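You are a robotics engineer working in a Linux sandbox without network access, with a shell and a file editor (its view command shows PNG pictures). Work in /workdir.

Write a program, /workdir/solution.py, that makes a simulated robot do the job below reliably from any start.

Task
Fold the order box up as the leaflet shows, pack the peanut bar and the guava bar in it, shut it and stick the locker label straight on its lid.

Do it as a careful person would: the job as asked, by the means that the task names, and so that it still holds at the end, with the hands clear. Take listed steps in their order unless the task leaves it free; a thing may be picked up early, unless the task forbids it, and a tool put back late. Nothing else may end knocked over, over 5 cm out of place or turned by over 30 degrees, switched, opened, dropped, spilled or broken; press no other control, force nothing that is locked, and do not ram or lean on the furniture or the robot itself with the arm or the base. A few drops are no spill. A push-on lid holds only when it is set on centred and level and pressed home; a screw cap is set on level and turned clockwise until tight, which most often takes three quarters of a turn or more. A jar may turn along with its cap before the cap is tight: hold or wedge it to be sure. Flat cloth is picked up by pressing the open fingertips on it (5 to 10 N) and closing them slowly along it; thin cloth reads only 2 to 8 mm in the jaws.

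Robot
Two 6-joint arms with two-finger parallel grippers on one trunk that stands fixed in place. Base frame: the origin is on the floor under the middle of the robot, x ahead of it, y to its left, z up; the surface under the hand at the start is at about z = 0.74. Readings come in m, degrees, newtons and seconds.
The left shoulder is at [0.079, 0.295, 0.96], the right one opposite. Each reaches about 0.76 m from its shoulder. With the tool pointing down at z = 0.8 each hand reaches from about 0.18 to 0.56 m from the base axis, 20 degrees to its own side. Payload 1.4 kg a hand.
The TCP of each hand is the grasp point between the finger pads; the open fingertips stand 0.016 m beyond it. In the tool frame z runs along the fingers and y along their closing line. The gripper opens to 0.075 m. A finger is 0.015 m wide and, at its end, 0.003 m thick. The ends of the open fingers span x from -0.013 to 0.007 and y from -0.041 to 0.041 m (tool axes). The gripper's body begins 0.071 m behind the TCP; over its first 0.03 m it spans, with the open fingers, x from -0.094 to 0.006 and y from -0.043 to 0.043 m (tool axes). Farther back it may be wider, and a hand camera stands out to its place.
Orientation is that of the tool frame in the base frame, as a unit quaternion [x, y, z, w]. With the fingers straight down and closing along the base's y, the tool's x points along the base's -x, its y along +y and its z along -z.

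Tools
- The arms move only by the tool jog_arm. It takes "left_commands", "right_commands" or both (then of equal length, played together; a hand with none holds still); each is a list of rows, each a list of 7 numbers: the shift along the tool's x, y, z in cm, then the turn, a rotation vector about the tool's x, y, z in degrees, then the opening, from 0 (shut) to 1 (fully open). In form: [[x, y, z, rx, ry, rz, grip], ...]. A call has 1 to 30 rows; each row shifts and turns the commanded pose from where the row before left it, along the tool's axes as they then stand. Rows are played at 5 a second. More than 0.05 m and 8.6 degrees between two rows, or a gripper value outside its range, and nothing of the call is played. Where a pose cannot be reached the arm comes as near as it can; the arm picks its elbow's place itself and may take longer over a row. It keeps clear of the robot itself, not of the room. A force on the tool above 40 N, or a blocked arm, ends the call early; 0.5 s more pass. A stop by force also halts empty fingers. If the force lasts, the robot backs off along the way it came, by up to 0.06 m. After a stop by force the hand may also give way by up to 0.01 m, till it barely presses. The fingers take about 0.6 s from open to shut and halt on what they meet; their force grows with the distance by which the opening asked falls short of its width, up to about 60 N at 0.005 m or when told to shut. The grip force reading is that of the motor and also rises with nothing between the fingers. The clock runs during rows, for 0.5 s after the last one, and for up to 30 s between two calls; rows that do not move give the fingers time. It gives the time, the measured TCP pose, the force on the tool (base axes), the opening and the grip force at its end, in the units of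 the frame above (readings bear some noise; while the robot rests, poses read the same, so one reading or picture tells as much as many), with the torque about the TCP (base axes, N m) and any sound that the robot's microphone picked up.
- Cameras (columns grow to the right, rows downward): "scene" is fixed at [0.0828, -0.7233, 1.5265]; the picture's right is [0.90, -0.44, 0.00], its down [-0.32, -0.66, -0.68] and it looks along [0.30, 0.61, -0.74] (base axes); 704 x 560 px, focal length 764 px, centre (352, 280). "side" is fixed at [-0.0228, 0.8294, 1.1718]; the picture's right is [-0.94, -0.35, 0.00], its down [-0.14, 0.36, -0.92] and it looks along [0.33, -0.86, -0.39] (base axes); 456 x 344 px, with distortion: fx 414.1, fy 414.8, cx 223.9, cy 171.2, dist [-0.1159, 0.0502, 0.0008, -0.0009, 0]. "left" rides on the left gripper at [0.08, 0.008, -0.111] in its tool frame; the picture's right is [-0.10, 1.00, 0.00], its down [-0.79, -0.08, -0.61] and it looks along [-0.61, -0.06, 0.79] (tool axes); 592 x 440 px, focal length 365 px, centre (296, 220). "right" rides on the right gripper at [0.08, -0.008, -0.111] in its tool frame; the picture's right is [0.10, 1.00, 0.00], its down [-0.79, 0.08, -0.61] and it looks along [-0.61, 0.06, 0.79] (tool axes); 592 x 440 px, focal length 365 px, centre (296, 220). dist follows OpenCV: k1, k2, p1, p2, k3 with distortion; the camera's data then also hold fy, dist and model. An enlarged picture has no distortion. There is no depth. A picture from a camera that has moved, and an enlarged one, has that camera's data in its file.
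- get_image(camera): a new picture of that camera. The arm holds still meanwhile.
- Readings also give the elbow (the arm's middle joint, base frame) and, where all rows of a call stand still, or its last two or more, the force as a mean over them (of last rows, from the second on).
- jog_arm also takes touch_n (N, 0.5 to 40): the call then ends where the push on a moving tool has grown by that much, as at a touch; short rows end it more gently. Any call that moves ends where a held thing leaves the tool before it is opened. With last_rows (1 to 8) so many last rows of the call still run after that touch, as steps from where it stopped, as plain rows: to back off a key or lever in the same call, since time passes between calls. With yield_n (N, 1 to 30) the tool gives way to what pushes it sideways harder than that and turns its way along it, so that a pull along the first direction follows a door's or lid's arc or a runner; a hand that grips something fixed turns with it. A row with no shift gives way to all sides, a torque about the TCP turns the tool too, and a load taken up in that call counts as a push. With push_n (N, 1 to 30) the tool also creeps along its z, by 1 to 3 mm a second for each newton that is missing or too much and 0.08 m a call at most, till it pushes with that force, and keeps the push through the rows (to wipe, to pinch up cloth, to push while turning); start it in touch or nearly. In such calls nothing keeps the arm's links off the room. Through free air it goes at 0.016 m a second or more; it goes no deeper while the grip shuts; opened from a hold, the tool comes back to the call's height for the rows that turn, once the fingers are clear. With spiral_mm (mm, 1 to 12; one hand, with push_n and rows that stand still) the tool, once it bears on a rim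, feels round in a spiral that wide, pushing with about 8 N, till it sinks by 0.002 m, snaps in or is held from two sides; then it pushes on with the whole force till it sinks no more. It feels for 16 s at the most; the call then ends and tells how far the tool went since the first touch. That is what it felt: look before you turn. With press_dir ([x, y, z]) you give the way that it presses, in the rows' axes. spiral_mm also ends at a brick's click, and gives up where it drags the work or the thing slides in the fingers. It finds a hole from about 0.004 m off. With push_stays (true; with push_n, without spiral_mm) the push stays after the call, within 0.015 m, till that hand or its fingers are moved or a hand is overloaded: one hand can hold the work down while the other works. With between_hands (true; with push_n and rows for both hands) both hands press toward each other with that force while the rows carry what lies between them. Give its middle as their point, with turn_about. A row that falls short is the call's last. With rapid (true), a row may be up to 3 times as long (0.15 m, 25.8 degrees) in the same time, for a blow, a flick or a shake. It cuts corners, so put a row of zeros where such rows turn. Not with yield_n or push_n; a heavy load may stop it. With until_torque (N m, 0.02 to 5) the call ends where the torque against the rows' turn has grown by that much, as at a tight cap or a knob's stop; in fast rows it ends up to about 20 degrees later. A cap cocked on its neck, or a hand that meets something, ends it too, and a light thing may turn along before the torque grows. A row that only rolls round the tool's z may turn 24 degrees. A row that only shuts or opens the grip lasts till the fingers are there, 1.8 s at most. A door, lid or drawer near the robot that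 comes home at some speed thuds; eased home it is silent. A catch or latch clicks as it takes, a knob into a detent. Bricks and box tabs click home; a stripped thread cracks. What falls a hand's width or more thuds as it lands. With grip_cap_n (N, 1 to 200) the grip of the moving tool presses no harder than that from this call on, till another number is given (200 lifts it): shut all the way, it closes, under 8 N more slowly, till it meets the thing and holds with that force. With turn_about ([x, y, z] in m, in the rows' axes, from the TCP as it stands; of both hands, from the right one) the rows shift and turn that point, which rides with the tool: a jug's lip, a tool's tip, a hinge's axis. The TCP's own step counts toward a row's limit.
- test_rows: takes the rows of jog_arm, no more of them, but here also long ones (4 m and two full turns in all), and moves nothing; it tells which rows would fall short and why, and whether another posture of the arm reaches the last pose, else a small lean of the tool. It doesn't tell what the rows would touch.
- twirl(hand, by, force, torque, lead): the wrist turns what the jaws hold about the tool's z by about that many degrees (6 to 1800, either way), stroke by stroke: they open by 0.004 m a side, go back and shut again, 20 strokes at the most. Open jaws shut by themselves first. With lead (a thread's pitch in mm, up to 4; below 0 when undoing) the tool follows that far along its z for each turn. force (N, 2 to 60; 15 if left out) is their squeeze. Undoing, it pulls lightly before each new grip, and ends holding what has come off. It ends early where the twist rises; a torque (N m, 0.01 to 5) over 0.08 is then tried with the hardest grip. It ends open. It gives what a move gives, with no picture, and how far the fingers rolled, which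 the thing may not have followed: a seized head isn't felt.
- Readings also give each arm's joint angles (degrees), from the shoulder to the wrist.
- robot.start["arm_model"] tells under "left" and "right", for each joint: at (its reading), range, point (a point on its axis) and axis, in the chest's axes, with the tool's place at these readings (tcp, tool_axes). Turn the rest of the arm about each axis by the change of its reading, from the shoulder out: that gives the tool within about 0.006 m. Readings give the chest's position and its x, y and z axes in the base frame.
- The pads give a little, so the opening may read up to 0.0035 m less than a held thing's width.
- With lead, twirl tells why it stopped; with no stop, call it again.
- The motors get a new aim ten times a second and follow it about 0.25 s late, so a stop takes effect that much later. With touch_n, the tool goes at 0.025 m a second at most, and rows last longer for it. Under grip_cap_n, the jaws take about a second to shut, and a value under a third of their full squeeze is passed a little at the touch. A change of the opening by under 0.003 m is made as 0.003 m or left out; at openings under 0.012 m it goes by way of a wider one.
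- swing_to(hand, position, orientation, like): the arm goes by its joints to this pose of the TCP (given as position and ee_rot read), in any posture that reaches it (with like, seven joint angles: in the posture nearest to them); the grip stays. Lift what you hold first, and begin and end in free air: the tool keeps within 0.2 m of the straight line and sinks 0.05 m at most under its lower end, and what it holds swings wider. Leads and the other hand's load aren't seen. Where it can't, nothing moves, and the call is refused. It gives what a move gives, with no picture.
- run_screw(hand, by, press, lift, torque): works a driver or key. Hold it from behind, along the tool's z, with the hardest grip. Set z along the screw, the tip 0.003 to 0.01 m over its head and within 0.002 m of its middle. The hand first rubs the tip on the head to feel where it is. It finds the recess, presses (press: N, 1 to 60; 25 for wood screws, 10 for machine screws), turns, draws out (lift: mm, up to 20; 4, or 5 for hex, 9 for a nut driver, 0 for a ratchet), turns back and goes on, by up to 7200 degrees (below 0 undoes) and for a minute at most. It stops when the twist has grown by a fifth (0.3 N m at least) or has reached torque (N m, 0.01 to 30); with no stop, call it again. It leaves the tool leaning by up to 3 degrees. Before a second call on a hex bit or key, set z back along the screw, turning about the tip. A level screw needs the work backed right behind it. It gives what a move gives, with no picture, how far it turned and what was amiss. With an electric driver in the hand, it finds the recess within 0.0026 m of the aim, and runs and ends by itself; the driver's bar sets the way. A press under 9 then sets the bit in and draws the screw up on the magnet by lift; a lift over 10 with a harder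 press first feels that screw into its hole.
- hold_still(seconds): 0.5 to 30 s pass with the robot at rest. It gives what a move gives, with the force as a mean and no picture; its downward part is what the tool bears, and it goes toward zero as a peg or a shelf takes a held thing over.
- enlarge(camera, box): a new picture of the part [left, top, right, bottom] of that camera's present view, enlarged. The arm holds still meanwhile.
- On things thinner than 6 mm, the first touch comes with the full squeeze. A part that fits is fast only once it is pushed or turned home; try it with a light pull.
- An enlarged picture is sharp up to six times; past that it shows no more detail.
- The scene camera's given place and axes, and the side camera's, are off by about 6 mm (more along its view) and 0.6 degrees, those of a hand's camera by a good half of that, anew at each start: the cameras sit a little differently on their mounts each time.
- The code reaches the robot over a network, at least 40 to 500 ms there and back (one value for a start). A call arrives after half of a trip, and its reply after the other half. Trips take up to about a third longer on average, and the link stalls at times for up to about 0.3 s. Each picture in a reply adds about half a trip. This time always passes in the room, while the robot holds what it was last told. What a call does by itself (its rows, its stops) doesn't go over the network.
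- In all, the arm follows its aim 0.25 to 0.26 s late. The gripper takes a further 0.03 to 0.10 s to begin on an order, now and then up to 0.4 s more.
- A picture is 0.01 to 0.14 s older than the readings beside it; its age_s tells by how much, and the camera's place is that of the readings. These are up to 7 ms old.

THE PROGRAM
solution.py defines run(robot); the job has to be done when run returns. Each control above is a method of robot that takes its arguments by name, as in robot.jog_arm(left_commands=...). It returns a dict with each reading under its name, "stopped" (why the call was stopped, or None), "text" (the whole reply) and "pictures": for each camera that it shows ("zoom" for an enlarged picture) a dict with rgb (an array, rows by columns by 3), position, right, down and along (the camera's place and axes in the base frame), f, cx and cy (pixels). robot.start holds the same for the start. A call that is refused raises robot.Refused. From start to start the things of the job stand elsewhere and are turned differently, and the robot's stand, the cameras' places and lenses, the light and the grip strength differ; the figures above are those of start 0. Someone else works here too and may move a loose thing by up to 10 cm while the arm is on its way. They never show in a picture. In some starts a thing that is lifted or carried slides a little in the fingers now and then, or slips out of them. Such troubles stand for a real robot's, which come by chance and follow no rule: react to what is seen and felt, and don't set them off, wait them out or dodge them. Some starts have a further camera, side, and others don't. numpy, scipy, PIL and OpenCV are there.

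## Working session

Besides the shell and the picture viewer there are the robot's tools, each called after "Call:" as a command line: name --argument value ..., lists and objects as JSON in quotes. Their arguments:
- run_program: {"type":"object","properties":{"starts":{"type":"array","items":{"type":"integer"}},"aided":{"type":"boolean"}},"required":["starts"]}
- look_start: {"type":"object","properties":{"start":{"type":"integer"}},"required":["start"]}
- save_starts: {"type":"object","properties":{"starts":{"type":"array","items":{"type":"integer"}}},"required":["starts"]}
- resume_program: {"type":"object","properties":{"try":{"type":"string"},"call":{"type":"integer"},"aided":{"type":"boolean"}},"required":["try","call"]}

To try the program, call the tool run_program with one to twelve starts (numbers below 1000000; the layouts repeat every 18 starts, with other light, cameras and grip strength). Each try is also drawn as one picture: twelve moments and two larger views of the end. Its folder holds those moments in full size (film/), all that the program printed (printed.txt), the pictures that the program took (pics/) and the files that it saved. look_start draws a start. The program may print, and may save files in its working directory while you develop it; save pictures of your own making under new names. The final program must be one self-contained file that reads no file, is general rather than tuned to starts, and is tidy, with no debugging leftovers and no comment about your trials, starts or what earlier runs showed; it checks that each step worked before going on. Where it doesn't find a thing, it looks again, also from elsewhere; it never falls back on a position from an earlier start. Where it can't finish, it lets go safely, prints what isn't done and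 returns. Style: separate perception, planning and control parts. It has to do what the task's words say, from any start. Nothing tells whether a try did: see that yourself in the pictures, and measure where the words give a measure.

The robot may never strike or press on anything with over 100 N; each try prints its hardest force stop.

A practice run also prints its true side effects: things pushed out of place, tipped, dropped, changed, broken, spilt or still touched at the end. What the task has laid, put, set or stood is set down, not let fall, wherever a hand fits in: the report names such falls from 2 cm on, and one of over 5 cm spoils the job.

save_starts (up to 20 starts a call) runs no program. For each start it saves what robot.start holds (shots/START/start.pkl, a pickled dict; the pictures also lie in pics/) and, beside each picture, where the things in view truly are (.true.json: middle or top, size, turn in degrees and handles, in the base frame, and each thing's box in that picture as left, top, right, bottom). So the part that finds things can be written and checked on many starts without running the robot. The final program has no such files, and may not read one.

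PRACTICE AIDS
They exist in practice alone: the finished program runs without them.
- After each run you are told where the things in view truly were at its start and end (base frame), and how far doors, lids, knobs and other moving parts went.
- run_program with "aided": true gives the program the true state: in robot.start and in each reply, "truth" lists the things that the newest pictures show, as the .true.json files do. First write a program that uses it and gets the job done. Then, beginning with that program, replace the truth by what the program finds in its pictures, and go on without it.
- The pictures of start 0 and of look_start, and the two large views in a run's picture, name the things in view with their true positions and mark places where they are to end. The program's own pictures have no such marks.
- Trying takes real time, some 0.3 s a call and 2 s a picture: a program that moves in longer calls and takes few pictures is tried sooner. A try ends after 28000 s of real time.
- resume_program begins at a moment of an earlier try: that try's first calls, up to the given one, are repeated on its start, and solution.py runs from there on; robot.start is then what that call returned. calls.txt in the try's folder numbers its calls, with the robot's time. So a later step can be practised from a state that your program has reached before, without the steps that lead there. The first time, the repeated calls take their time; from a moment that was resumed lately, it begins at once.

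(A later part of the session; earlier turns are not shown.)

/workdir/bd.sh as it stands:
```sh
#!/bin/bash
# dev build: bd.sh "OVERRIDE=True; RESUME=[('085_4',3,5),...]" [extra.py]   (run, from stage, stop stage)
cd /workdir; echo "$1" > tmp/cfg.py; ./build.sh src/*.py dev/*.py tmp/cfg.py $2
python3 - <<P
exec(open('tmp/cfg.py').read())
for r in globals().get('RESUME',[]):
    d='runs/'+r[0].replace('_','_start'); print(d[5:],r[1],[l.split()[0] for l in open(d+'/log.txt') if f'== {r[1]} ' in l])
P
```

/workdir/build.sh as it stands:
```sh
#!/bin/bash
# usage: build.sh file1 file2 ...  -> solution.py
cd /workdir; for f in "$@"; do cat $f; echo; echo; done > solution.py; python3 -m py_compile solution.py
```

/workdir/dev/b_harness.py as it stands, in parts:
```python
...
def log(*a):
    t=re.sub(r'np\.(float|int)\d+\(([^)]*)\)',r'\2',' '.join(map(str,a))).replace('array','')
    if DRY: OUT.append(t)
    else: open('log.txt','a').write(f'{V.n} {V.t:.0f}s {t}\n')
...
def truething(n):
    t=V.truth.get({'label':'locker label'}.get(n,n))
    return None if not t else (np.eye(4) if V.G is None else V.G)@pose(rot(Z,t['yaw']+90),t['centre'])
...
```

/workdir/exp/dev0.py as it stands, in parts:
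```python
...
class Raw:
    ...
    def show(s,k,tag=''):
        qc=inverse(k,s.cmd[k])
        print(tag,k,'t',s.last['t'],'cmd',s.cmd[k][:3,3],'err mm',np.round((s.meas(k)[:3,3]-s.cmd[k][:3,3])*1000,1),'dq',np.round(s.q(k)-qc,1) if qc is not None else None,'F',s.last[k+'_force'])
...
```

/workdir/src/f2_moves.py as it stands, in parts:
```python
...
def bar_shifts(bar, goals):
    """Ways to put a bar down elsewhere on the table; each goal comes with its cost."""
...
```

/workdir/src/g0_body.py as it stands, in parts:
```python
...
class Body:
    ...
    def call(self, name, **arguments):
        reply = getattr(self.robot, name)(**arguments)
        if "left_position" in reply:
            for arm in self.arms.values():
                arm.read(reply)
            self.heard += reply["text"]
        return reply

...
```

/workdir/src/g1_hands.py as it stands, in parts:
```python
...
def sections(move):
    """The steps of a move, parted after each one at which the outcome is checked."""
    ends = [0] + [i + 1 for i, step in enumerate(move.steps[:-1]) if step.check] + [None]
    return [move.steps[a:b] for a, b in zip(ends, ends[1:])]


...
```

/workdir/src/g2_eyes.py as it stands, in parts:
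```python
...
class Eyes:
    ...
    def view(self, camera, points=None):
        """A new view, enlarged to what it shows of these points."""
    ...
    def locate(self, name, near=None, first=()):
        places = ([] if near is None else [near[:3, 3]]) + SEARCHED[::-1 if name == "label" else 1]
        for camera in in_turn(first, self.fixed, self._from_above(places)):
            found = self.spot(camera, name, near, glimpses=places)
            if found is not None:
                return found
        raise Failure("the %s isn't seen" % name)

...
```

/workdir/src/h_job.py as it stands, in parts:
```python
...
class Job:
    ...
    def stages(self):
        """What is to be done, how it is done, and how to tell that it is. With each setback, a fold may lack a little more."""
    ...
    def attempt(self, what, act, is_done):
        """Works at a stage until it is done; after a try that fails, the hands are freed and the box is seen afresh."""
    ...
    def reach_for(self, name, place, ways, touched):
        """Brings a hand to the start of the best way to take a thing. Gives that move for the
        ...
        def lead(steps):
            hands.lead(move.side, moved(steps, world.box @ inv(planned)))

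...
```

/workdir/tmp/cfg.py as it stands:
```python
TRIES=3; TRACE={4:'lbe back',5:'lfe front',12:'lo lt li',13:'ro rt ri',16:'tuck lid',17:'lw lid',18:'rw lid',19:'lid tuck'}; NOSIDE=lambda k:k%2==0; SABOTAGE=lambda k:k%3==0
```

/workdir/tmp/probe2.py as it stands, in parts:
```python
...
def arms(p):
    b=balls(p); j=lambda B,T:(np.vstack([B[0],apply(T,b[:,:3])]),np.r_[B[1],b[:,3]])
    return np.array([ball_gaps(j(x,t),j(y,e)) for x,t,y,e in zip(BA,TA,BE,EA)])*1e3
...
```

```bash
cd /workdir && for s in 94 103 105 106 109 110 113 116 117 125; do echo S$s; grep -E "^(1|14|15) " runs/107_start$s/trace.txt | awk '{printf "%s:%s:%s ", $1,$3,$NF} END {print ""}' | sed 's/1[45]://g' | tail -c 700; done
```

```text
S94
1:r8:o75 1:r2:o75 1:r6:o75 1:r2:o57 1:r4:o50 1:r2:o57 1:r1:o57 1:r4:o50 1:r2:o50 1:r7:o50 1:r4:o75 1:r1:o75 1:r7:o75 1:r11:o0 1:r4:o0 1:r26:o0 1:r18:o0 1:r26:o0 1:r8:o0 1:dwell:o2 1:r16:o0 1:dwell:o2 1:r6:o0 1:r9:o0 1:r21:o40 r8:o74 r2:o74 r6:o74 r2:o58 r4:o50 r3:o50 r5:o50 ro50 r4:o60 r1:o60 r12:o60 r8:o74 r6:o74 r2:o58 r4:o50 r3:o50 r5:o50 r2:o50 ro50 r4:o60 r1:o60 r12:o60 
S103
1:r8:o75 1:r6:o75 1:r2:o57 1:r4:o51 1:r3:o50 1:r8:o50 1:r4:o74 1:r1:o74 1:r7:o74 1:r8:o74 1:r2:o74 1:r2:o74 1:r5:o74 1:r2:o56 1:r4:o50 1:r3:o50 1:r8:o50 1:r4:o75 1:r1:o75 1:r8:o75 1:r11:o0 1:r4:o0 1:r2:o54 1:r26:o0 1:r18:o0 1:r26:o0 1:r8:o0 1:dwell:o2 1:r16:o0 1:dwell:o2 1:r6:o0 1:r9:o0 1:r22:o40 r8:o75 r6:o75 r2:o57 r4:o50 r3:o50 r5:o50 r2:o50 r2:o50 ro50 r4:o60 r1:o60 r12:o60 r8:o74 r6:o74 r2:o55 r4:o50 r3:o50 r5:o50 r2:o50 ro50 r4:o60 r1:o60 r12:o60 
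S105
1:r8:o75 1:r2:o75 1:r2:o75 1:r6:o75 1:r2:o57 1:r4:o50 1:r3:o50 1:r8:o50 1:r4:o74 1:r1:o74 1:r7:o75 1:r8:o75 1:r5:o75 1:r2:o56 1:r4:o51 1:r4:o51 1:r8:o51 1:r4:o75 1:r1:o75 1:r8:o75 1:r11:o0 1:r4:o0 1:r2:o54 1:r26:o0 1:r18:o0 1:r26:o0 1:r8:o0 1:dwell:o2 1:r16:o0 1:dwell:o2 1:r6:o0 1:r9:o0 1:r26:o40 1:r1:o40 r8:o75 r6:o75 r2:o57 r4:o51 r3:o51 r5:o51 r2:o51 r2:o51 ro51 r4:o60 r1:o60 r12:o60 r8:o75 r5:o75 r2:o56 r4:o50 r3:o50 r5:o50 r2:o50 ro50 r4:o60 r1:o60 r12:o60 
S106
1:r8:o75 1:r6:o75 1:r2:o56 1:r4:o50 1:r3:o50 1:r8:o50 1:r4:o75 1:r1:o75 1:r7:o75 1:r8:o75 1:r2:o75 1:r6:o75 1:r2:o57 1:r4:o50 1:r3:o50 1:r8:o50 1:r4:o75 1:r1:o75 1:r7:o75 1:r11:o0 1:r4:o0 1:r2:o55 1:r26:o0 1:r18:o0 1:r26:o0 1:r10:o0 1:dwell:o2 1:r16:o0 1:dwell:o2 1:r6:o0 1:r9:o0 1:r21:o40 r8:o34 r2:o34 r2:o34 r4:o3 r6:o3 r2:o3 r4:o34 r1:o34 r7:o34 r8:o74 r6:o74 r2:o56 r4:o50 r3:o50 r5:o50 r2:o50 r2:o50 ro50 r4:o60 r1:o60 r12:o60 r8:o74 r2:o74 r6:o74 r2:o55 r4:o50 r3:o50 r5:o50 r2:o50 ro50 r4:o60 r1:o60 r12:o60 
S109
1:r8:o75 1:r2:o75 1:r2:o75 1:r6:o75 1:r2:o57 1:r4:o50 1:r3:o50 1:r8:o50 1:r4:o75 1:r1:o75 1:r7:o75 1:r8:o75 1:r2:o75 1:r2:o75 1:r6:o75 1:r2:o56 1:r4:o50 1:r3:o50 1:r8:o50 1:r4:o75 1:r1:o75 1:r7:o75 1:r11:o0 1:r4:o54 1:r26:o55 1:r18:o54 1:r26:o33 1:r10:o2 1:dwell:o2 1:r16:o2 1:dwell:o2 1:r6:o2 1:r9:o0 1:r20:o40 r8:o75 r2:o75 r6:o75 r2:o57 r4:o51 r3:o51 r5:o51 r2:o51 r2:o51 ro51 r4:o60 r1:o60 r12:o60 r8:o75 r2:o75 r2:o75 r6:o75 r2:o56 r4:o50 r3:o50 r5:o50 r2:o50 r2:o50 ro50 r4:o60 r1:o60 r12:o60 
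S110
o75 1:r7:o75 1:r8:o75 1:r2:o75 1:r6:o75 1:r2:o56 1:r4:o50 1:r3:o50 1:r8:o50 1:r4:o75 1:r1:o75 1:r8:o75 1:r11:o0 1:r4:o56 1:r2:o56 1:r26:o56 1:r18:o56 1:r26:o16 1:r8:o2 1:dwell:o2 1:r16:o2 1:dwell:o2 1:r6:o2 1:r10:o0 1:r26:o40 1:r4:o40 r8:o35 r2:o35 r4:o3 r6:o3 r2:o3 r4:o34 r1:o34 r7:o34 r8:o74 r6:o74 r2:o56 r4:o49 r2:o56 r1:o56 r4:o50 r2:o56 r1:o56 r4:o49 r2:o56 r1:o56 r4:o48 r2:o48 r1:o48 r4:o62 r1:o62 r8:o62 r9:o73 r2:o73 r6:o73 r2:o64 r4:o64 r3:o50 r8:o50 r4:o75 r1:o75 r7:o75 r8:o75 r5:o75 r2:o57 r4:o50 r3:o50 r5:o50 r2:o50 ro50 r4:o59 r1:o59 r12:o59 r8:o73 r6:o73 r2:o58 r4:o50 r2:o58 r1:o58 r4:o50 r2:o58 r1:o58 r4:o49 r2:o57 r1:o57 r4:o46 r2:o46 r4:o46 r2:o46 ro46 r4:o60 r1:o60 r12:o60 
S113
1:r8:o75 1:r2:o75 1:r5:o75 1:r2:o57 1:r4:o51 1:r3:o51 1:r9:o51 1:r4:o75 1:r1:o75 1:r8:o75 1:ro0 1:r4:o0 1:r26:o0 1:r18:o0 1:r26:o0 1:r8:o0 1:dwell:o2 1:r16:o0 1:dwell:o3 1:r6:o0 1:r12:o0 1:r21:o40 r8:o75 r2:o75 r2:o75 r6:o75 r2:o56 r4:o50 r3:o50 r5:o50 r2:o50 ro50 r4:o60 r1:o60 r12:o60 r8:o75 r2:o75 r6:o75 r2:o57 r4:o51 r3:o50 r5:o50 ro50 r4:o60 r1:o60 r12:o60 
S116
1:r8:o75 1:r5:o75 1:r2:o57 1:r4:o51 1:r2:o57 1:r1:o57 1:r4:o50 1:r2:o57 1:r1:o57 1:r4:o48 1:r2:o57 1:r1:o57 1:r4:o48 1:r2:o48 1:r2:o48 1:r4:o64 1:r1:o64 1:r8:o64 1:r8:o74 1:r6:o74 1:r2:o55 1:r4:o50 1:r3:o50 1:r8:o50 1:r4:o75 1:r1:o75 1:r7:o75 1:r11:o0 1:r4:o0 1:r26:o0 1:r18:o0 1:r1:o0 1:r4:o69 1:r1:o69 1:r8:o0 1:r9:o0 1:r11:o0 1:r4:o0 1:r2:o54 1:r26:o0 1:r18:o0 
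S117
1:r8:o75 1:r6:o75 1:r2:o57 1:r4:o50 1:r3:o50 1:r8:o50 1:r4:o75 1:r1:o75 1:r7:o75 1:r11:o0 1:r4:o0 1:r26:o0 1:r18:o0 1:r26:o0 1:r10:o0 1:dwell:o2 1:r16:o0 1:dwell:o2 1:r6:o0 1:r9:o0 1:r19:o41 r8:o73 r6:o73 r2:o57 r4:o50 r2:o57 r1:o57 r4:o48 r2:o57 r1:o57 r4:o48 r2:o57 r1:o57 r4:o48 r2:o48 r2:o48 r4:o63 r1:o63 r8:o63 r8:o75 r2:o75 r2:o75 r6:o75 r2:o56 r4:o50 r3:o50 r5:o50 ro50 r4:o60 r1:o60 r12:o60 r8:o75 r2:o75 r2:o75 r6:o75 r2:o57 r4:o50 r3:o50 r5:o50 r2:o50 r2:o50 ro50 r4:o60 r1:o60 r12:o60 
S125
1:r8:o75 1:r6:o75 1:r2:o56 1:r4:o50 1:r3:o50 1:r8:o50 1:r4:o75 1:r1:o75 1:r7:o75 1:r8:o75 1:r2:o75 1:r6:o75 1:r2:o57 1:r4:o52 1:r3:o52 1:r8:o52 1:r4:o75 1:r1:o75 1:r7:o75 1:r11:o0 1:r4:o0 1:r26:o0 1:r18:o0 1:r26:o0 1:r8:o0 1:dwell:o2 1:r16:o0 1:dwell:o2 1:r6:o0 1:r9:o0 1:r18:o40 r8:o34 r2:o34 r4:o3 r6:o3 r2:o3 r4:o34 r1:o34 r7:o34 r8:o73 r6:o73 r2:o57 r4:o51 r3:o51 r5:o51 r2:o51 ro51 r4:o60 r1:o60 r12:o60 r8:o73 r6:o73 r2:o58 r4:o49 r2:o57 r1:o57 r4:o48 r2:o57 r1:o57 r4:o48 r2:o57 r1:o57 r4:o48 r2:o48 r1:o48 r4:o63 r1:o63 r8:o63 r8:o75 r6:o75 r2:o56 r4:o51 r3:o50 r5:o50 r2:o50 ro50 r4:o60 r1:o60 r12:o60 
```

```bash
cd /workdir && cat off.py; python3 off.py <<E
show('107_118',(618,620,647,649,672,674),n=3,W=480)
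E
ls runs/107_start118/film; grep -n "def fit_thing" -A32 src/c3_things.py; grep -n "def standing" -A10 src/*.py
```

```text
# offline: python3 off.py script.py  (runs script inside the namespace of the current sources)
import sys,os,types,glob; src=open(sys.argv[1]).read() if len(sys.argv)>1 and sys.argv[1]!='-' else sys.stdin.read(); os.chdir('/workdir/tmp'); sys.path.insert(0,'/workdir')
m=types.ModuleType('sol'); sys.modules['sol']=m; G=m.__dict__
for f in sorted(glob.glob('/workdir/src/*.py'))+sorted(glob.glob('/workdir/dev/*.py')): exec(compile(open(f).read(),f,'exec'),G)
G['DRY']=True; G['ROBOT']=object(); G['ARGS']=sys.argv[2:]; exec(src,G)
00_0s.png
01_42s.png
02_93s.png
03_132s.png
04_193s.png
05_278s.png
06_392s.png
07_538s.png
08_751s.png
09_878s.png
10_1033s.png
11_1197s.png
82:def fit_thing(view, name, height):
83-    """The pose of a thing that lies level with its middle at this height; None if the view doesn't show it whole."""
84-    corners = np.array(list(product((-0.5, 0.5), repeat=3))) * LOOKS[name][1]
85-    ways = np.array([cos(np.arange(0, 360, 3)), sin(np.arange(0, 360, 3))])
86-    for start, outline in patches(view, name, height)[:3]:
87-        extent, pixel = (outline @ ways).max(axis=0), (inv(view.place) @ start)[2, 3] / view.f / MM
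88-
89-        def placed(values):
90-            return shifted(slid(start, [*values[:2], wrap(values[2], 180)]), values[4] * MM * Z)
91-
92-        def misses(values):
93-            return np.r_[((view.project(apply(placed(values), corners)) @ ways).max(axis=0) - extent) * pixel - values[3],
94-                         values[4] / view.doubt[0] * 0.8]
95-
96-        best = min((least_squares(misses, [0, 0, yaw, 0, 0], loss="soft_l1", f_scale=0.7, max_nfev=25) for yaw in (-60, 1, 60)),
97-                   key=lambda result: result.cost)
98-        if np.percentile(np.abs(best.fun), 90) < 2.2 and abs(best.x[3]) < 2 + 2 * pixel and abs(best.x[4]) < min(0.08 * pixel * view.f, 25):
99-            return placed(best.x) @ (STRIP_TO_LABEL if name == "label" else np.eye(4))
100-    return None
101-
102-
103-def fit_strip(views, guess):
104-    """The pose of the label's strip in the air, near the guess, where a part of it may be hidden; None if no view shows it."""
105-    ends, lines = np.outer((-0.5, 0.5), LOOKS["label"][1] * Y), []
106-    for view in views:
107-        pixel = (inv(view.place) @ guess)[2, 3] / view.f / MM
108-        for _, outline in patches(view, "label", guess[2, 3])[:1]:
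109-            middle, sides, angle = cv2.minAreaRect(outline)
110-            if max(sides) * pixel > 30 and np.linalg.norm(view.project(guess[:3, 3]) - middle) * pixel < 40:
111-                lines.append((view, middle, rot(Z, angle + 90 * (sides[1] > sides[0]))[:2, :2] * pixel, max(sides) * pixel))
112-
113-    def misses(values):
114-        rows = [values / (8, 8, 6, 4, 1, 10)]
src/f0_poses.py:14:def standing(R, point, opening=0.0):
src/f0_poses.py-15-    """The tip pose above a point at which the lowest corner of the fingers is at its height."""
src/f0_poses.py-16-    return pose(R, point + Z * (max(-0.006 * R[2, 0], 0.006 * R[2, 0]) + (opening / 2 + 0.003) * abs(R[2, 1])))
```

View /workdir/tmp/m.png

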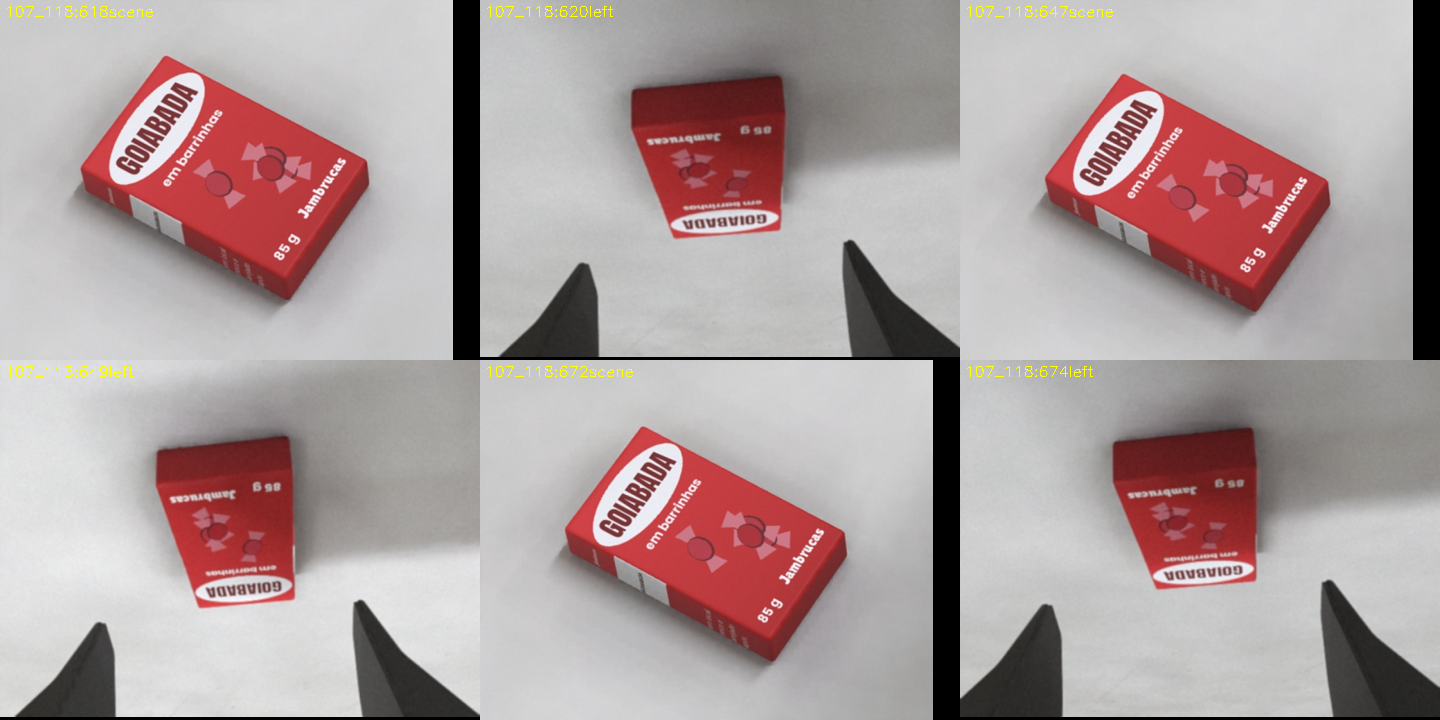

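```bash
cd /workdir && for s in 110 116 117 125; do echo S$s; grep -B3 -A5 "isn't in the fingers" runs/107_start$s/log.txt | cut -c1-110; done; echo; grep -A7 "== 15" runs/107_start110/log.txt | cut -c1-100; grep -n "guava" runs/107_start110/log.txt | cut -c1-100
```

```text
S110
776 1117s    spot scene guava bar 525,315,-0.3 E-1.2,0.9,-0.5 z1
776 1117s  # bar_packs L (-36, 0) c2.9 rfe:5@11 rt:2@11 ri:1@11
778 1122s    spot left peanut bar 405,414,0.1 E-2.5,1.2,-0.1 z-1
792 1141s   FAIL the peanut bar isn't in the fingers ['pack', 'carry_bar']
804 1150s    spot scene peanut bar 351,333,0.9 E-2.6,1.1,-0.3 z1
805 1150s    spot scene guava bar 525,315,-0.3 E-1.2,0.9,-0.5 z1
805 1150s  # bar_shifts L ((0, 0), 0.4099999999999999, 0.41500000000000015) c0.8 
807 1156s    spot left peanut bar 354,332,0.7 E0.5,0.7,-0.5 z-8
820 1188s    spot scene peanut bar 408,416,-0.2 E-1.7,1.6,-0.4 z1
S116
68 117s == 1 breaking the creases (real 141 cpu 7)
68 117s  # bar_shifts L ((-15, 0), 0.4399999999999999, 0.3400000000000001) c0.7 
70 139s    spot left guava bar 474,244,-32.8 E1.6,-0.4,0.2 z-5
84 163s   FAIL the guava bar isn't in the fingers ['break_creases', 'place_blank', 'shift_bar', 'carry_bar']
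92 173s    look 0.94 box 252,41,-6.9
92 173s  # bar_shifts L ((-15, 0), 0.4399999999999999, 0.3650000000000001) c0.7 
96 195s    spot left guava bar None
99 195s    spot scene guava bar 441,335,-30.6 E0.2,1.2,-0.6 z1
99 195s  # bar_shifts L ((0, 0), 0.4399999999999999, 0.3400000000000001) c0.6 
S117
611 971s    spot scene guava bar 489,349,-43.6 E1.9,-0.6,0.2 z0
611 971s  # bar_packs L (-36, 0) c2.8 rfe:5@11 rt:2@11 ri:2@11
613 978s    spot left peanut bar 409,488,-0.1 E4.7,0.3,-0.2 z-1
627 999s   FAIL the peanut bar isn't in the fingers ['pack', 'carry_bar']
627 999s  #  far rest left -0.1
639 1008s    spot scene peanut bar None
640 1008s    spot side peanut bar 410,561,0.9 E4.4,0.6,-0.2 z0
641 1008s    spot scene guava bar 489,349,-43.6 E1.9,-0.6,0.2 z0
641 1008s  # bar_packs L (-36, 0) c3.8 rfe:5@11 rt:2@11 ri:2@11
S125
623 1031s    spot scene guava bar 434,414,-0.1 E-2.6,2.5,0.8 z1
623 1031s  # bar_packs L (-36, 0) c2.9 lfe:5@11 lt:2@11 li:2@11
625 1035s    spot left guava bar 435,414,0.0 E-1.7,2.4,1.0 z-1
639 1054s   FAIL the guava bar isn't in the fingers ['pack', 'carry_bar']
650 1063s    spot scene guava bar 405,447,-6.5 E-2.7,2.2,0.4 z1
650 1063s  # bar_packs L (-30, 0) c3.8 lid:4@8 lw:4@11 lt:3@11 li:3@11
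652 1068s    spot left guava bar 407,446,-6.4 E-1.3,1.2,0.5 z-2
668 1091s    in box True -2,33,9 yaw -0 tilt 0
668 1091s == 16 tuck flap (real 1760 cpu 75)

841 1219s == 15 packing the guava bar (real 1957 cpu 85)
842 1219s    spot scene guava bar 525,315,-0.2 E-1.2,0.8,-0.4 z1
842 1219s  # bar_packs L (-36, 0) c2.8 lfe:5@11 lt:2@11 li:2@11
844 1224s    spot left guava bar 525,316,-0.0 E-1.1,1.6,-0.2 z-1
848 1231s   >> stopped in row 4 (left hand): the held thing left the tool; the commanded pose is now
860 1248s    regain left -10,3,-0 
865 1249s    look 0.84 ri=90?
872 1261s    in box True 0,31,9 yaw -1 tilt 0
20:80 111s    spot left guava bar 510,319,65.4 E-0.4,2.7,0.2 z-2
21:93 134s    spot scene guava bar 525,315,-0.3 E-1.2,0.9,-0.5 z1
127:776 1117s    spot scene guava bar 525,315,-0.3 E-1.2,0.9,-0.5 z1
132:805 1150s    spot scene guava bar 525,315,-0.3 E-1.2,0.9,-0.5 z1
141:841 1219s == 15 packing the guava bar (real 1957 cpu 85)
142:842 1219s    spot scene guava bar 525,315,-0.2 E-1.2,0.8,-0.4 z1
144:844 1224s    spot left guava bar 525,316,-0.0 E-1.1,1.6,-0.2 z-1
```

```bash
cd /workdir
cat > exp/e61.py <<'E'
def main(job):
    job.attempt(*job.stages()[0]); V.stage=1; w,h=job.world,job.hands; b=h.body; name='guava bar'
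    ways=lambda bar: bar_shifts(bar,[(0,bar)]); side='left'; a=h.arms[side]
    def g(ops,cap=None,dx=0.):
        t=V.t; r=b.call('jog_arm',**{side+'_commands':[[dx*(-1)**i]+[0.]*5+[o/75] for i,o in enumerate(ops)]},**({'grip_cap_n':cap} if cap else {})); a.aimed_opening=ops[-1]/1000
        return r[side+'_opening']*1e3,r[side+'_finger_force'],r['t']-t,bool(r['stopped'])
    for cap,ask in product((1,2,5),(0,30)):
        o=[g([ask]*2,cap,.05)]+[g([ask]*2,None,.05) for _ in range(2)]; g([75]*2,200)
        log('S',cap,ask,' '.join('%.1f/%.1f/%.1fs'%x[:3] for x in o))
    for _ in range(3):
        move,w.bars[name]=job.reach_for(name,w.bars[name],ways,[name]); taking,laying=sections(move); side=move.side; a=h.arms[side]
        h.lead(side,taking[:3]); job.eyes.view(side)
        if np.linalg.norm((truething(name)-w.bars[name])[:2,3])<.009: break
        h.lead(side,taking[1::-1]); w.bars[name]=job.eyes.locate(name,w.bars[name])
    W=52.; M=[('E',1,5,None),('A',2,5,None),('B',2,5,3),('C',2,2,1.2),('H',1,2,1.8),('F',3,5,None)]
    for k in range(8):
        o=[]
        for i in range(6):
            tag,cap,pre,less=M[(i+V.key)%6]
            g([W+9]*2); p=g([W+pre]*2,cap); r=g([0 if less is None else W-less]*3); r2=g([a.aimed_opening*1e3])
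            o.append('%s(%.0f)%.1f/%.1f%s>%.1f/%.1f'%(tag,p[0],*r[:2],'!'*r[3],*r2[:2]))
            if less is None and r2[1]>.5 and r2[0]+min(r2[1],7)/2.3<W-1.5: W=r2[0]+min(r2[1],7)/2.3; o.append('W%.1f'%W)
        log('X',' '.join(o))
E
./bd.sh "TRIES=3" exp/e61.py
```

```text
(no output)
```

Call:
run_program --starts '[118,110,103,106,94,109]' --aided true

```text
start 118: the program ran to its end; ended at 382 s after 281 calls; force stops 0; side effects: ob guava broken; ob guava is still touched; picture: runs/108_start118/film.png
truly, at the start (base frame, m): order box middle [0.33, 0.119, 0.741], turned -85.0 degrees; peanut bar middle [0.372, 0.364, 0.748], turned -136.0 degrees; order box inside top [0.334, 0.12, 0.743], turned -85.0 degrees; guava bar middle [0.349, 0.477, 0.748], turned -62.0 degrees; locker label middle [0.383, -0.28, 0.815], turned -60.0 degrees; order box left wall top middle [0.316, 0.274, 0.742], turned to 0.0 degrees (shut 90.0, open 0.0); order box right front ear middle [0.255, -0.002, 0.742], turned to 0.0 degrees (shut 90.0, open 0.0); order box left inner wall middle [0.314, 0.305, 0.742], turned to 0.0 degrees (shut 90.0, open 0.0); order box left outer wall middle [0.319, 0.241, 0.742], turned to -0.0 degrees (shut 90.0, open 0.0); order box left front ear middle [0.236, 0.227, 0.742], turned to -0.0 degrees (shut 90.0, open 0.0); order box right outer wall middle [0.34, -0.003, 0.742], turned to 0.0 degrees (shut 90.0, open 0.0); order box front wall middle [0.245, 0.112, 0.742], turned to 0.0 degrees (shut 90.0, open 0.0); order box right wall top middle [0.343, -0.035, 0.742], turned to 0.0 degrees (shut 90.0, open 0.0); order box left back ear middle [0.404, 0.241, 0.742], turned to 0.0 degrees (shut 90.0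, open 0.0); order box right inner wall middle [0.345, -0.067, 0.742], turned to 0.0 degrees (shut 90.0, open 0.0); order box right back ear middle [0.423, 0.012, 0.741], turned to 0.0 degrees (shut 90.0, open 0.0)
truly, at the end (base frame, m): order box middle [0.33, 0.119, 0.741], turned -85.0 degrees; peanut bar middle [0.372, 0.364, 0.748], turned -136.0 degrees; order box inside top [0.334, 0.12, 0.743], turned -85.0 degrees; guava bar middle [0.349, 0.475, 0.748], turned -62.0 degrees; locker label middle [0.383, -0.28, 0.815], turned -60.0 degrees; order box left inner wall middle [0.314, 0.305, 0.742], turned to 0.0 degrees (shut 90.0, open 0.0); label feeder middle [0.435, -0.249, 0.777], turned -60.0 degrees; order box left wall top middle [0.316, 0.274, 0.742], turned to 0.0 degrees (shut 90.0, open 0.0); order box left outer wall middle [0.319, 0.241, 0.742], turned to -0.0 degrees (shut 90.0, open 0.0); order box left back ear middle [0.404, 0.241, 0.742], turned to 0.0 degrees (shut 90.0, open 0.0); order box left front ear middle [0.236, 0.227, 0.742], turned to -0.0 degrees (shut 90.0, open 0.0); order box right inner wall middle [0.345, -0.067, 0.742], turned to 0.0 degrees (shut 90.0, open 0.0); order box left lid wing middle [0.491, 0.237, 0.742], turned to 0.0 degrees (shut 90.0, open 0.0); order box right wall top middle [0.343, -0.035, 0.742], turned to 0.0 degrees (shut 90.0, open 0.0); order box right outer wall middle [0.34, -0.003, 0.742], turned to 0.0 degrees (shut 90.0, open 0.0); order box right back ear middle [0.423, 0.012, 0.741], turned to 0.0 degrees (shut 90.0, open 0.0)
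truly, parts that move: order box left wall top turns from 90 (shut) to 0 (open) degrees: 0 at the start, 0 to 0 on the way, 0 at the end; order box right front ear turns from 90 (shut) to 0 (open) degrees: 0 at the start, 0 to 0 on the way, 0 at the end; order box left inner wall turns from 90 (shut) to 0 (open) degrees: 0 at the start, 0 to 0 on the way, 0 at the end; order box left outer wall turns from 90 (shut) to 0 (open) degrees: -0 at the start, -0 to -0 on the way, -0 at the end; order box left front ear turns from 90 (shut) to 0 (open) degrees: -0 at the start, -0 to -0 on the way, -0 at the end; order box right outer wall turns from 90 (shut) to 0 (open) degrees: 0 at the start, 0 to 0 on the way, 0 at the end; order box front wall turns from 90 (shut) to 0 (open) degrees: 0 at the start, 0 to 0 on the way, 0 at the end; order box right wall top turns from 90 (shut) to 0 (open) degrees: 0 at the start, 0 to 0 on the way, 0 at the end

start 110: the program ran to its end; ended at 339 s after 282 calls; force stops 0; side effects: ob guava broken; ob guava is still touched; picture: runs/108_start110/film.png
truly, at the start (base frame, m): order box middle [0.505, -0.015, 0.741], turned 50.0 degrees; peanut bar middle [0.351, 0.287, 0.748], turned -108.0 degrees; order box inside top [0.502, -0.013, 0.743], turned 50.0 degrees; guava bar middle [0.509, 0.317, 0.748], turned 155.0 degrees; locker label middle [0.495, -0.291, 0.815], turned -90.0 degrees; order box left back ear middle [0.367, -0.049, 0.741], turned to 0.0 degrees (shut 90.0, open 0.0); order box tuck flap middle [0.314, 0.146, 0.741], turned to -0.0 degrees (shut 90.0, open 0.0); order box left lid wing middle [0.308, 0.016, 0.741], turned to 0.0 degrees (shut 90.0, open 0.0); order box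 right lid wing middle [0.441, 0.174, 0.741], turned to 0.0 degrees (shut 90.0, open 0.0); order box left wall top middle [0.405, -0.134, 0.741], turned to 0.0 degrees (shut 90.0, open 0.0); order box lid middle [0.376, 0.094, 0.741], turned to -0.0 degrees (shut 90.0, open 0.0); order box left inner wall middle [0.385, -0.158, 0.741], turned to 0.0 degrees (shut 90.0, open 0.0); order box left outer wall middle [0.426, -0.109, 0.741], turned to -0.0 degrees (shut 90.0, open 0.0); order box back wall middle [0.44, 0.04, 0.741], turned to -0.0 degrees (shut 90.0, open 0.0); order box right back ear middle [0.515, 0.127, 0.741], turned to 0.0 degrees (shut 90.0, open 0.0); order box left front ear middle [0.495, -0.157, 0.741], turned to -0.0 degrees (shut 90.0, open 0.0)
truly, at the end (base frame, m): order box middle [0.505, -0.015, 0.741], turned 50.0 degrees; peanut bar middle [0.351, 0.287, 0.748], turned -108.0 degrees; order box inside top [0.502, -0.013, 0.743], turned 50.0 degrees; guava bar middle [0.509, 0.317, 0.749], turned 155.0 degrees; locker label middle [0.495, -0.291, 0.815], turned -90.0 degrees; order box right lid wing middle [0.441, 0.174, 0.741], turned to 0.0 degrees (shut 90.0, open 0.0); order box right back ear middle [0.515, 0.127, 0.741], turned to 0.0 degrees (shut 90.0, open 0.0); order box left inner wall middle [0.385, -0.158, 0.741], turned to 0.0 degrees (shut 90.0, open 0.0); order box right inner wall middle [0.625, 0.127, 0.741], turned to 0.0 degrees (shut 90.0, open 0.0); order box left wall top middle [0.405, -0.134, 0.741], turned to 0.0 degrees (shut 90.0, open 0.0); order box right wall top middle [0.605, 0.103, 0.741], turned to 0.0 degrees (shut 90.0, open 0.0); order box right outer wall middle [0.584, 0.078, 0.741], turned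 to -0.0 degrees (shut 90.0, open 0.0); order box left outer wall middle [0.426, -0.109, 0.741], turned to -0.0 degrees (shut 90.0, open 0.0); order box left front ear middle [0.495, -0.157, 0.741], turned to -0.0 degrees (shut 90.0, open 0.0); label feeder middle [0.555, -0.291, 0.777], turned -90.0 degrees; order box tuck flap middle [0.314, 0.146, 0.741], turned to -0.0 degrees (shut 90.0, open 0.0)
truly, parts that move: order box left back ear turns from 90 (shut) to 0 (open) degrees: 0 at the start, 0 to 0 on the way, 0 at the end; order box tuck flap turns from 90 (shut) to 0 (open) degrees: -0 at the start, -0 to -0 on the way, -0 at the end; order box left lid wing turns from 90 (shut) to 0 (open) degrees: 0 at the start, 0 to 0 on the way, 0 at the end; order box right lid wing turns from 90 (shut) to 0 (open) degrees: 0 at the start, 0 to 0 on the way, 0 at the end; order box left wall top turns from 90 (shut) to 0 (open) degrees: 0 at the start, 0 to 0 on the way, 0 at the end; order box lid turns from 90 (shut) to 0 (open) degrees: -0 at the start, -0 to -0 on the way, -0 at the end; order box left inner wall turns from 90 (shut) to 0 (open) degrees: 0 at the start, 0 to 0 on the way, 0 at the end; order box left outer wall turns from 90 (shut) to 0 (open) degrees: -0 at the start, -0 to -0 on the way, -0 at the end

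start 103: the program ran to its end; ended at 393 s after 282 calls; force stops 0; side effects: ob guava broken; ob guava is still touched; picture: runs/108_start103/film.png
truly, at the start (base frame, m): order box middle [0.394, -0.121, 0.741], turned -113.0 degrees; peanut bar middle [0.315, 0.206, 0.748], turned -56.0 degrees; order box inside top [0.398, -0.123, 0.743], turned -113.0 degrees; guava bar middle [0.545, 0.093, 0.748], turned -110.0 degrees; locker label middle [0.522, -0.417, 0.815], turned -103.0 degrees; order box right outer wall middle [0.346, -0.234, 0.741], turned to -0.0 degrees (shut 90.0, open 0.0); order box right wall top middle [0.334, -0.264, 0.741], turned to 0.0 degrees (shut 90.0, open 0.0); order box right front ear middle [0.272, -0.194, 0.741], turned to -0.0 degrees (shut 90.0, open 0.0); order box right inner wall middle [0.321, -0.293, 0.741], turned to 0.0 degrees (shut 90.0, open 0.0); order box left front ear middle [0.361, 0.017, 0.741], turned to -0.0 degrees (shut 90.0, open 0.0); order box right back ear middle [0.427, -0.26, 0.741], turned to 0.0 degrees (shut 90.0, open 0.0); order box front wall middle [0.316, -0.088, 0.741], turned to 0.0 degrees (shut 90.0, open 0.0); order box back wall middle [0.473, -0.155, 0.741], turned to -0.0 degrees (shut 90.0, open 0.0); order box left outer wall middle [0.442, -0.009, 0.741], turned to -0.0 degrees (shut 90.0, open 0.0); order box left wall top middle [0.454, 0.021, 0.741], turned to 0.0 degrees (shut 90.0, open 0.0); order box right lid wing middle [0.511, -0.283, 0.741], turned to 0.0 degrees (shut 90.0, open 0.0)
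truly, at the end (base frame, m): order box middle [0.394, -0.121, 0.741], turned -113.0 degrees; peanut bar middle [0.315, 0.206, 0.748], turned -56.0 degrees; order box inside top [0.398, -0.123, 0.743], turned -113.0 degrees; guava bar middle [0.546, 0.096, 0.748], turned -110.0 degrees; locker label middle [0.522, -0.417, 0.815], turned -103.0 degrees; order box left inner wall middle [0.467, 0.051, 0.741], turned to 0.0 degrees (shut 90.0, open 0.0); order box left wall top middle [0.454, 0.021, 0.741], turned to 0.0 degrees (shut 90.0, open 0.0); order box left outer wall middle [0.442, -0.009, 0.741], turned to -0.0 degrees (shut 90.0, open 0.0); order box left back ear middle [0.516, -0.048, 0.741], turned to 0.0 degrees (shut 90.0, open 0.0); order box left lid wing middle [0.591, -0.093, 0.741], turned to 0.0 degrees (shut 90.0, open 0.0); order box left front ear middle [0.361, 0.017, 0.741], turned to -0.0 degrees (shut 90.0, open 0.0); order box right outer wall middle [0.346, -0.234, 0.741], turned to -0.0 degrees (shut 90.0, open 0.0); order box right back ear middle [0.427, -0.26, 0.741], turned to 0.0 degrees (shut 90.0, open 0.0); order box right wall top middle [0.334, -0.264, 0.741], turned to 0.0 degrees (shut 90.0, open 0.0); order box right inner wall middle [0.321, -0.293, 0.741], turned to 0.0 degrees (shut 90.0, open 0.0); order box right front ear middle [0.272, -0.194, 0.741], turned to -0.0 degrees (shut 90.0, open 0.0)
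truly, parts that move: order box right outer wall turns from 90 (shut) to 0 (open) degrees: -0 at the start, -0 to -0 on the way, -0 at the end; order box right wall top turns from 90 (shut) to 0 (open) degrees: 0 at the start, 0 to 0 on the way, 0 at the end; order box right front ear turns from 90 (shut) to 0 (open) degrees: -0 at the start, -0 to -0 on the way, -0 at the end; order box right inner wall turns from 90 (shut) to 0 (open) degrees: 0 at the start, 0 to 0 on the way, 0 at the end; order box left front ear turns from 90 (shut) to 0 (open) degrees: -0 at the start, -0 to -0 on the way, -0 at the end; order box right back ear turns from 90 (shut) to 0 (open) degrees: 0 at the start, 0 to 0 on the way, 0 at the end; order box front wall turns from 90 (shut) to 0 (open) degrees: 0 at the start, 0 to 0 on the way, 0 at the end; order box back wall turns from 90 (shut) to 0 (open) degrees: -0 at the start, -0 to -0 on the way, -0 at the end

start 106: the program ran to its end; ended at 352 s after 286 calls; force stops 0; side effects: ob guava broken; picture: runs/108_start106/film.png
truly, at the start (base frame, m): order box middle [0.251, 0.02, 0.741], turned -64.0 degrees; peanut bar middle [0.29, 0.287, 0.748], turned -146.0 degrees; order box inside top [0.254, 0.021, 0.743], turned -64.0 degrees; guava bar middle [0.431, 0.333, 0.748], turned -130.0 degrees; locker label middle [0.474, -0.346, 0.815], turned -51.0 degrees; order box right wall top middle [0.319, -0.119, 0.741], turned to 0.0 degrees (shut 90.0, open 0.0); order box right outer wall middle [0.305, -0.09, 0.741], turned to -0.0 degrees (shut 90.0, open 0.0); order box right inner wall middle [0.333, -0.148, 0.741], turned to 0.0 degrees (shut 90.0, open 0.0); order box right back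 ear middle [0.377, -0.046, 0.741], turned to 0.0 degrees (shut 90.0, open 0.0); order box right front ear middle [0.226, -0.121, 0.741], turned to -0.0 degrees (shut 90.0, open 0.0); order box left back ear middle [0.275, 0.16, 0.741], turned to 0.0 degrees (shut 90.0, open 0.0); order box left lid wing middle [0.357, 0.188, 0.741], turned to 0.0 degrees (shut 90.0, open 0.0); order box left outer wall middle [0.196, 0.129, 0.741], turned to -0.0 degrees (shut 90.0, open 0.0); order box back wall middle [0.327, 0.058, 0.741], turned to -0.0 degrees (shut 90.0, open 0.0); order box front wall middle [0.174, -0.018, 0.741], turned to 0.0 degrees (shut 90.0, open 0.0); order box left wall top middle [0.182, 0.158, 0.741], turned to 0.0 degrees (shut 90.0, open 0.0)
truly, at the end (base frame, m): order box middle [0.251, 0.02, 0.741], turned -64.0 degrees; peanut bar middle [0.29, 0.287, 0.748], turned -146.0 degrees; order box inside top [0.254, 0.021, 0.743], turned -64.0 degrees; guava bar middle [0.429, 0.332, 0.748], turned -130.0 degrees; locker label middle [0.474, -0.346, 0.815], turned -51.0 degrees; order box left lid wing middle [0.357, 0.188, 0.741], turned to 0.0 degrees (shut 90.0, open 0.0); order box tuck flap middle [0.474, 0.131, 0.741], turned to -0.0 degrees (shut 90.0, open 0.0); order box right front ear middle [0.226, -0.121, 0.741], turned to -0.0 degrees (shut 90.0, open 0.0); order box right inner wall middle [0.333, -0.148, 0.741], turned to 0.0 degrees (shut 90.0, open 0.0); order box left back ear middle [0.275, 0.16, 0.741], turned to 0.0 degrees (shut 90.0, open 0.0); order box right wall top middle [0.319, -0.119, 0.741], turned to 0.0 degrees (shut 90.0, open 0.0); order box lid middle [0.402, 0.095, 0.741], turned to -0.0 degrees (shut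 90.0, open 0.0); order box right outer wall middle [0.305, -0.09, 0.741], turned to -0.0 degrees (shut 90.0, open 0.0); order box front wall middle [0.174, -0.018, 0.741], turned to 0.0 degrees (shut 90.0, open 0.0); order box right back ear middle [0.377, -0.046, 0.741], turned to 0.0 degrees (shut 90.0, open 0.0); order box back wall middle [0.327, 0.058, 0.741], turned to -0.0 degrees (shut 90.0, open 0.0)
truly, parts that move: order box right wall top turns from 90 (shut) to 0 (open) degrees: 0 at the start, 0 to 0 on the way, 0 at the end; order box right outer wall turns from 90 (shut) to 0 (open) degrees: -0 at the start, -0 to -0 on the way, -0 at the end; order box right inner wall turns from 90 (shut) to 0 (open) degrees: 0 at the start, 0 to 0 on the way, 0 at the end; order box right back ear turns from 90 (shut) to 0 (open) degrees: 0 at the start, 0 to 0 on the way, 0 at the end; order box right front ear turns from 90 (shut) to 0 (open) degrees: -0 at the start, -0 to -0 on the way, -0 at the end; order box left back ear turns from 90 (shut) to 0 (open) degrees: 0 at the start, 0 to 0 on the way, 0 at the end; order box left lid wing turns from 90 (shut) to 0 (open) degrees: 0 at the start, 0 to 0 on the way, 0 at the end; order box left outer wall turns from 90 (shut) to 0 (open) degrees: -0 at the start, -0 to -0 on the way, -0 at the end

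start 94: the program ran to its end; ended at 458 s after 288 calls; force stops 0; side effects: ob guava broken; ob guava is still touched; picture: runs/108_start94/film.png
truly, at the start (base frame, m): order box middle [0.365, 0.065, 0.741], turned -96.0 degrees; peanut bar middle [0.58, 0.353, 0.748], turned 123.0 degrees; order box inside top [0.369, 0.064, 0.743], turned -96.0 degrees; guava bar middle [0.319, 0.309, 0.748], turned 105.0 degrees; locker label middle [0.524, -0.265, 0.815], turned -123.0 degrees; order box right front ear middle [0.269, -0.04, 0.741], turned to -0.0 degrees (shut 90.0, open 0.0); order box right outer wall middle [0.352, -0.057, 0.741], turned to -0.0 degrees (shut 90.0, open 0.0); order box right wall top middle [0.348, -0.089, 0.741], turned to 0.0 degrees (shut 90.0, open 0.0); order box front wall middle [0.281, 0.074, 0.741], turned to 0.0 degrees (shut 90.0, open 0.0); order box right inner wall middle [0.345, -0.121, 0.741], turned to 0.0 degrees (shut 90.0, open 0.0); order box left front ear middle [0.294, 0.188, 0.741], turned to -0.0 degrees (shut 90.0, open 0.0); order box right back ear middle [0.437, -0.059, 0.741], turned to 0.0 degrees (shut 90.0, open 0.0); order box left outer wall middle [0.379, 0.186, 0.741], turned to -0.0 degrees (shut 90.0, open 0.0); order box left wall top middle [0.382, 0.219, 0.741], turned to 0.0 degrees (shut 90.0, open 0.0); order box back wall middle [0.45, 0.055, 0.741], turned to -0.0 degrees (shut 90.0, open 0.0); order box left inner wall middle [0.386, 0.25, 0.741], turned to 0.0 degrees (shut 90.0, open 0.0)
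truly, at the end (base frame, m): order box middle [0.365, 0.065, 0.741], turned -96.0 degrees; peanut bar middle [0.58, 0.353, 0.748], turned 123.0 degrees; order box inside top [0.369, 0.064, 0.743], turned -96.0 degrees; guava bar middle [0.316, 0.319, 0.748], turned 104.0 degrees; locker label middle [0.524, -0.265, 0.815], turned -123.0 degrees; order box left inner wall middle [0.386, 0.25, 0.741], turned to 0.0 degrees (shut 90.0, open 0.0); order box left wall top middle [0.382, 0.219, 0.741], turned to 0.0 degrees (shut 90.0, open 0.0); order box left front ear middle [0.294, 0.188, 0.741], turned to -0.0 degrees (shut 90.0, open 0.0); order box left outer wall middle [0.379, 0.186, 0.741], turned to -0.0 degrees (shut 90.0, open 0.0); order box left back ear middle [0.461, 0.17, 0.741], turned to 0.0 degrees (shut 90.0, open 0.0); order box right inner wall middle [0.345, -0.121, 0.741], turned to 0.0 degrees (shut 90.0, open 0.0); order box front wall middle [0.281, 0.074, 0.741], turned to 0.0 degrees (shut 90.0, open 0.0); order box right wall top middle [0.348, -0.089, 0.741], turned to 0.0 degrees (shut 90.0, open 0.0); order box right outer wall middle [0.352, -0.057, 0.741], turned to -0.0 degrees (shut 90.0, open 0.0); order box left lid wing middle [0.546, 0.149, 0.741], turned to 0.0 degrees (shut 90.0, open 0.0); order box right front ear middle [0.269, -0.04, 0.741], turned to -0.0 degrees (shut 90.0, open 0.0)
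truly, parts that move: order box right front ear turns from 90 (shut) to 0 (open) degrees: -0 at the start, -0 to -0 on the way, -0 at the end; order box right outer wall turns from 90 (shut) to 0 (open) degrees: -0 at the start, -0 to -0 on the way, -0 at the end; order box right wall top turns from 90 (shut) to 0 (open) degrees: 0 at the start, 0 to 0 on the way, 0 at the end; order box front wall turns from 90 (shut) to 0 (open) degrees: 0 at the start, 0 to 0 on the way, 0 at the end; order box right inner wall turns from 90 (shut) to 0 (open) degrees: 0 at the start, 0 to 0 on the way, 0 at the end; order box left front ear turns from 90 (shut) to 0 (open) degrees: -0 at the start, -0 to -0 on the way, -0 at the end; order box right back ear turns from 90 (shut) to 0 (open) degrees: 0 at the start, 0 to 0 on the way, 0 at the end; order box left outer wall turns from 90 (shut) to 0 (open) degrees: -0 at the start, -0 to -0 on the way, -0 at the end

start 109: the program ran to its end; ended at 419 s after 283 calls; force stops 0; side effects: ob guava is still touched; picture: runs/108_start109/film.png
truly, at the start (base frame, m): order box middle [0.265, 0.152, 0.741], turned -100.0 degrees; peanut bar middle [0.433, 0.394, 0.748], turned -55.0 degrees; order box inside top [0.269, 0.151, 0.743], turned -100.0 degrees; guava bar middle [0.232, 0.493, 0.748], turned -31.0 degrees; locker label middle [0.44, -0.245, 0.815], turned -91.0 degrees; order box right outer wall middle [0.243, 0.032, 0.741], turned to -0.0 degrees (shut 90.0, open 0.0); order box right wall top middle [0.237, 0.0, 0.741], turned to 0.0 degrees (shut 90.0, open 0.0); order box right inner wall middle [0.232, -0.032, 0.741], turned to 0.0 degrees (shut 90.0, open 0.0); order box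 right back ear middle [0.327, 0.024, 0.741], turned to 0.0 degrees (shut 90.0, open 0.0); order box right front ear middle [0.162, 0.054, 0.741], turned to -0.0 degrees (shut 90.0, open 0.0); order box back wall middle [0.35, 0.137, 0.741], turned to -0.0 degrees (shut 90.0, open 0.0); order box left inner wall middle [0.299, 0.336, 0.741], turned to 0.0 degrees (shut 90.0, open 0.0); order box front wall middle [0.181, 0.167, 0.741], turned to 0.0 degrees (shut 90.0, open 0.0); order box left wall top middle [0.293, 0.304, 0.741], turned to 0.0 degrees (shut 90.0, open 0.0); order box right lid wing middle [0.414, 0.02, 0.741], turned to 0.0 degrees (shut 90.0, open 0.0); order box left outer wall middle [0.287, 0.273, 0.741], turned to -0.0 degrees (shut 90.0, open 0.0)
truly, at the end (base frame, m): order box middle [0.265, 0.152, 0.741], turned -100.0 degrees; peanut bar middle [0.433, 0.394, 0.748], turned -55.0 degrees; order box inside top [0.269, 0.151, 0.743], turned -100.0 degrees; guava bar middle [0.232, 0.493, 0.749], turned -31.0 degrees; locker label middle [0.44, -0.245, 0.815], turned -91.0 degrees; order box left inner wall middle [0.299, 0.336, 0.741], turned to 0.0 degrees (shut 90.0, open 0.0); order box left wall top middle [0.293, 0.304, 0.741], turned to 0.0 degrees (shut 90.0, open 0.0); order box left front ear middle [0.203, 0.28, 0.741], turned to -0.0 degrees (shut 90.0, open 0.0); order box left outer wall middle [0.287, 0.273, 0.741], turned to -0.0 degrees (shut 90.0, open 0.0); label feeder middle [0.5, -0.246, 0.777], turned -91.0 degrees; order box left back ear middle [0.369, 0.25, 0.741], turned to 0.0 degrees (shut 90.0, open 0.0); order box right inner wall middle [0.232, -0.032, 0.741], turned to 0.0 degrees (shut 90.0, open 0.0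); order box right wall top middle [0.237, 0.0, 0.741], turned to 0.0 degrees (shut 90.0, open 0.0); order box front wall middle [0.181, 0.167, 0.741], turned to 0.0 degrees (shut 90.0, open 0.0); order box right back ear middle [0.327, 0.024, 0.741], turned to 0.0 degrees (shut 90.0, open 0.0); order box right lid wing middle [0.414, 0.02, 0.741], turned to 0.0 degrees (shut 90.0, open 0.0)
truly, parts that move: order box right outer wall turns from 90 (shut) to 0 (open) degrees: -0 at the start, -0 to -0 on the way, -0 at the end; order box right wall top turns from 90 (shut) to 0 (open) degrees: 0 at the start, 0 to 0 on the way, 0 at the end; order box right inner wall turns from 90 (shut) to 0 (open) degrees: 0 at the start, 0 to 0 on the way, 0 at the end; order box right back ear turns from 90 (shut) to 0 (open) degrees: 0 at the start, 0 to 0 on the way, 0 at the end; order box right front ear turns from 90 (shut) to 0 (open) degrees: -0 at the start, -0 to -0 on the way, -0 at the end; order box back wall turns from 90 (shut) to 0 (open) degrees: -0 at the start, -0 to -0 on the way, -0 at the end; order box left inner wall turns from 90 (shut) to 0 (open) degrees: 0 at the start, 0 to 0 on the way, 0 at the end; order box front wall turns from 90 (shut) to 0 (open) degrees: 0 at the start, 0 to 0 on the way, 0 at the end
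```

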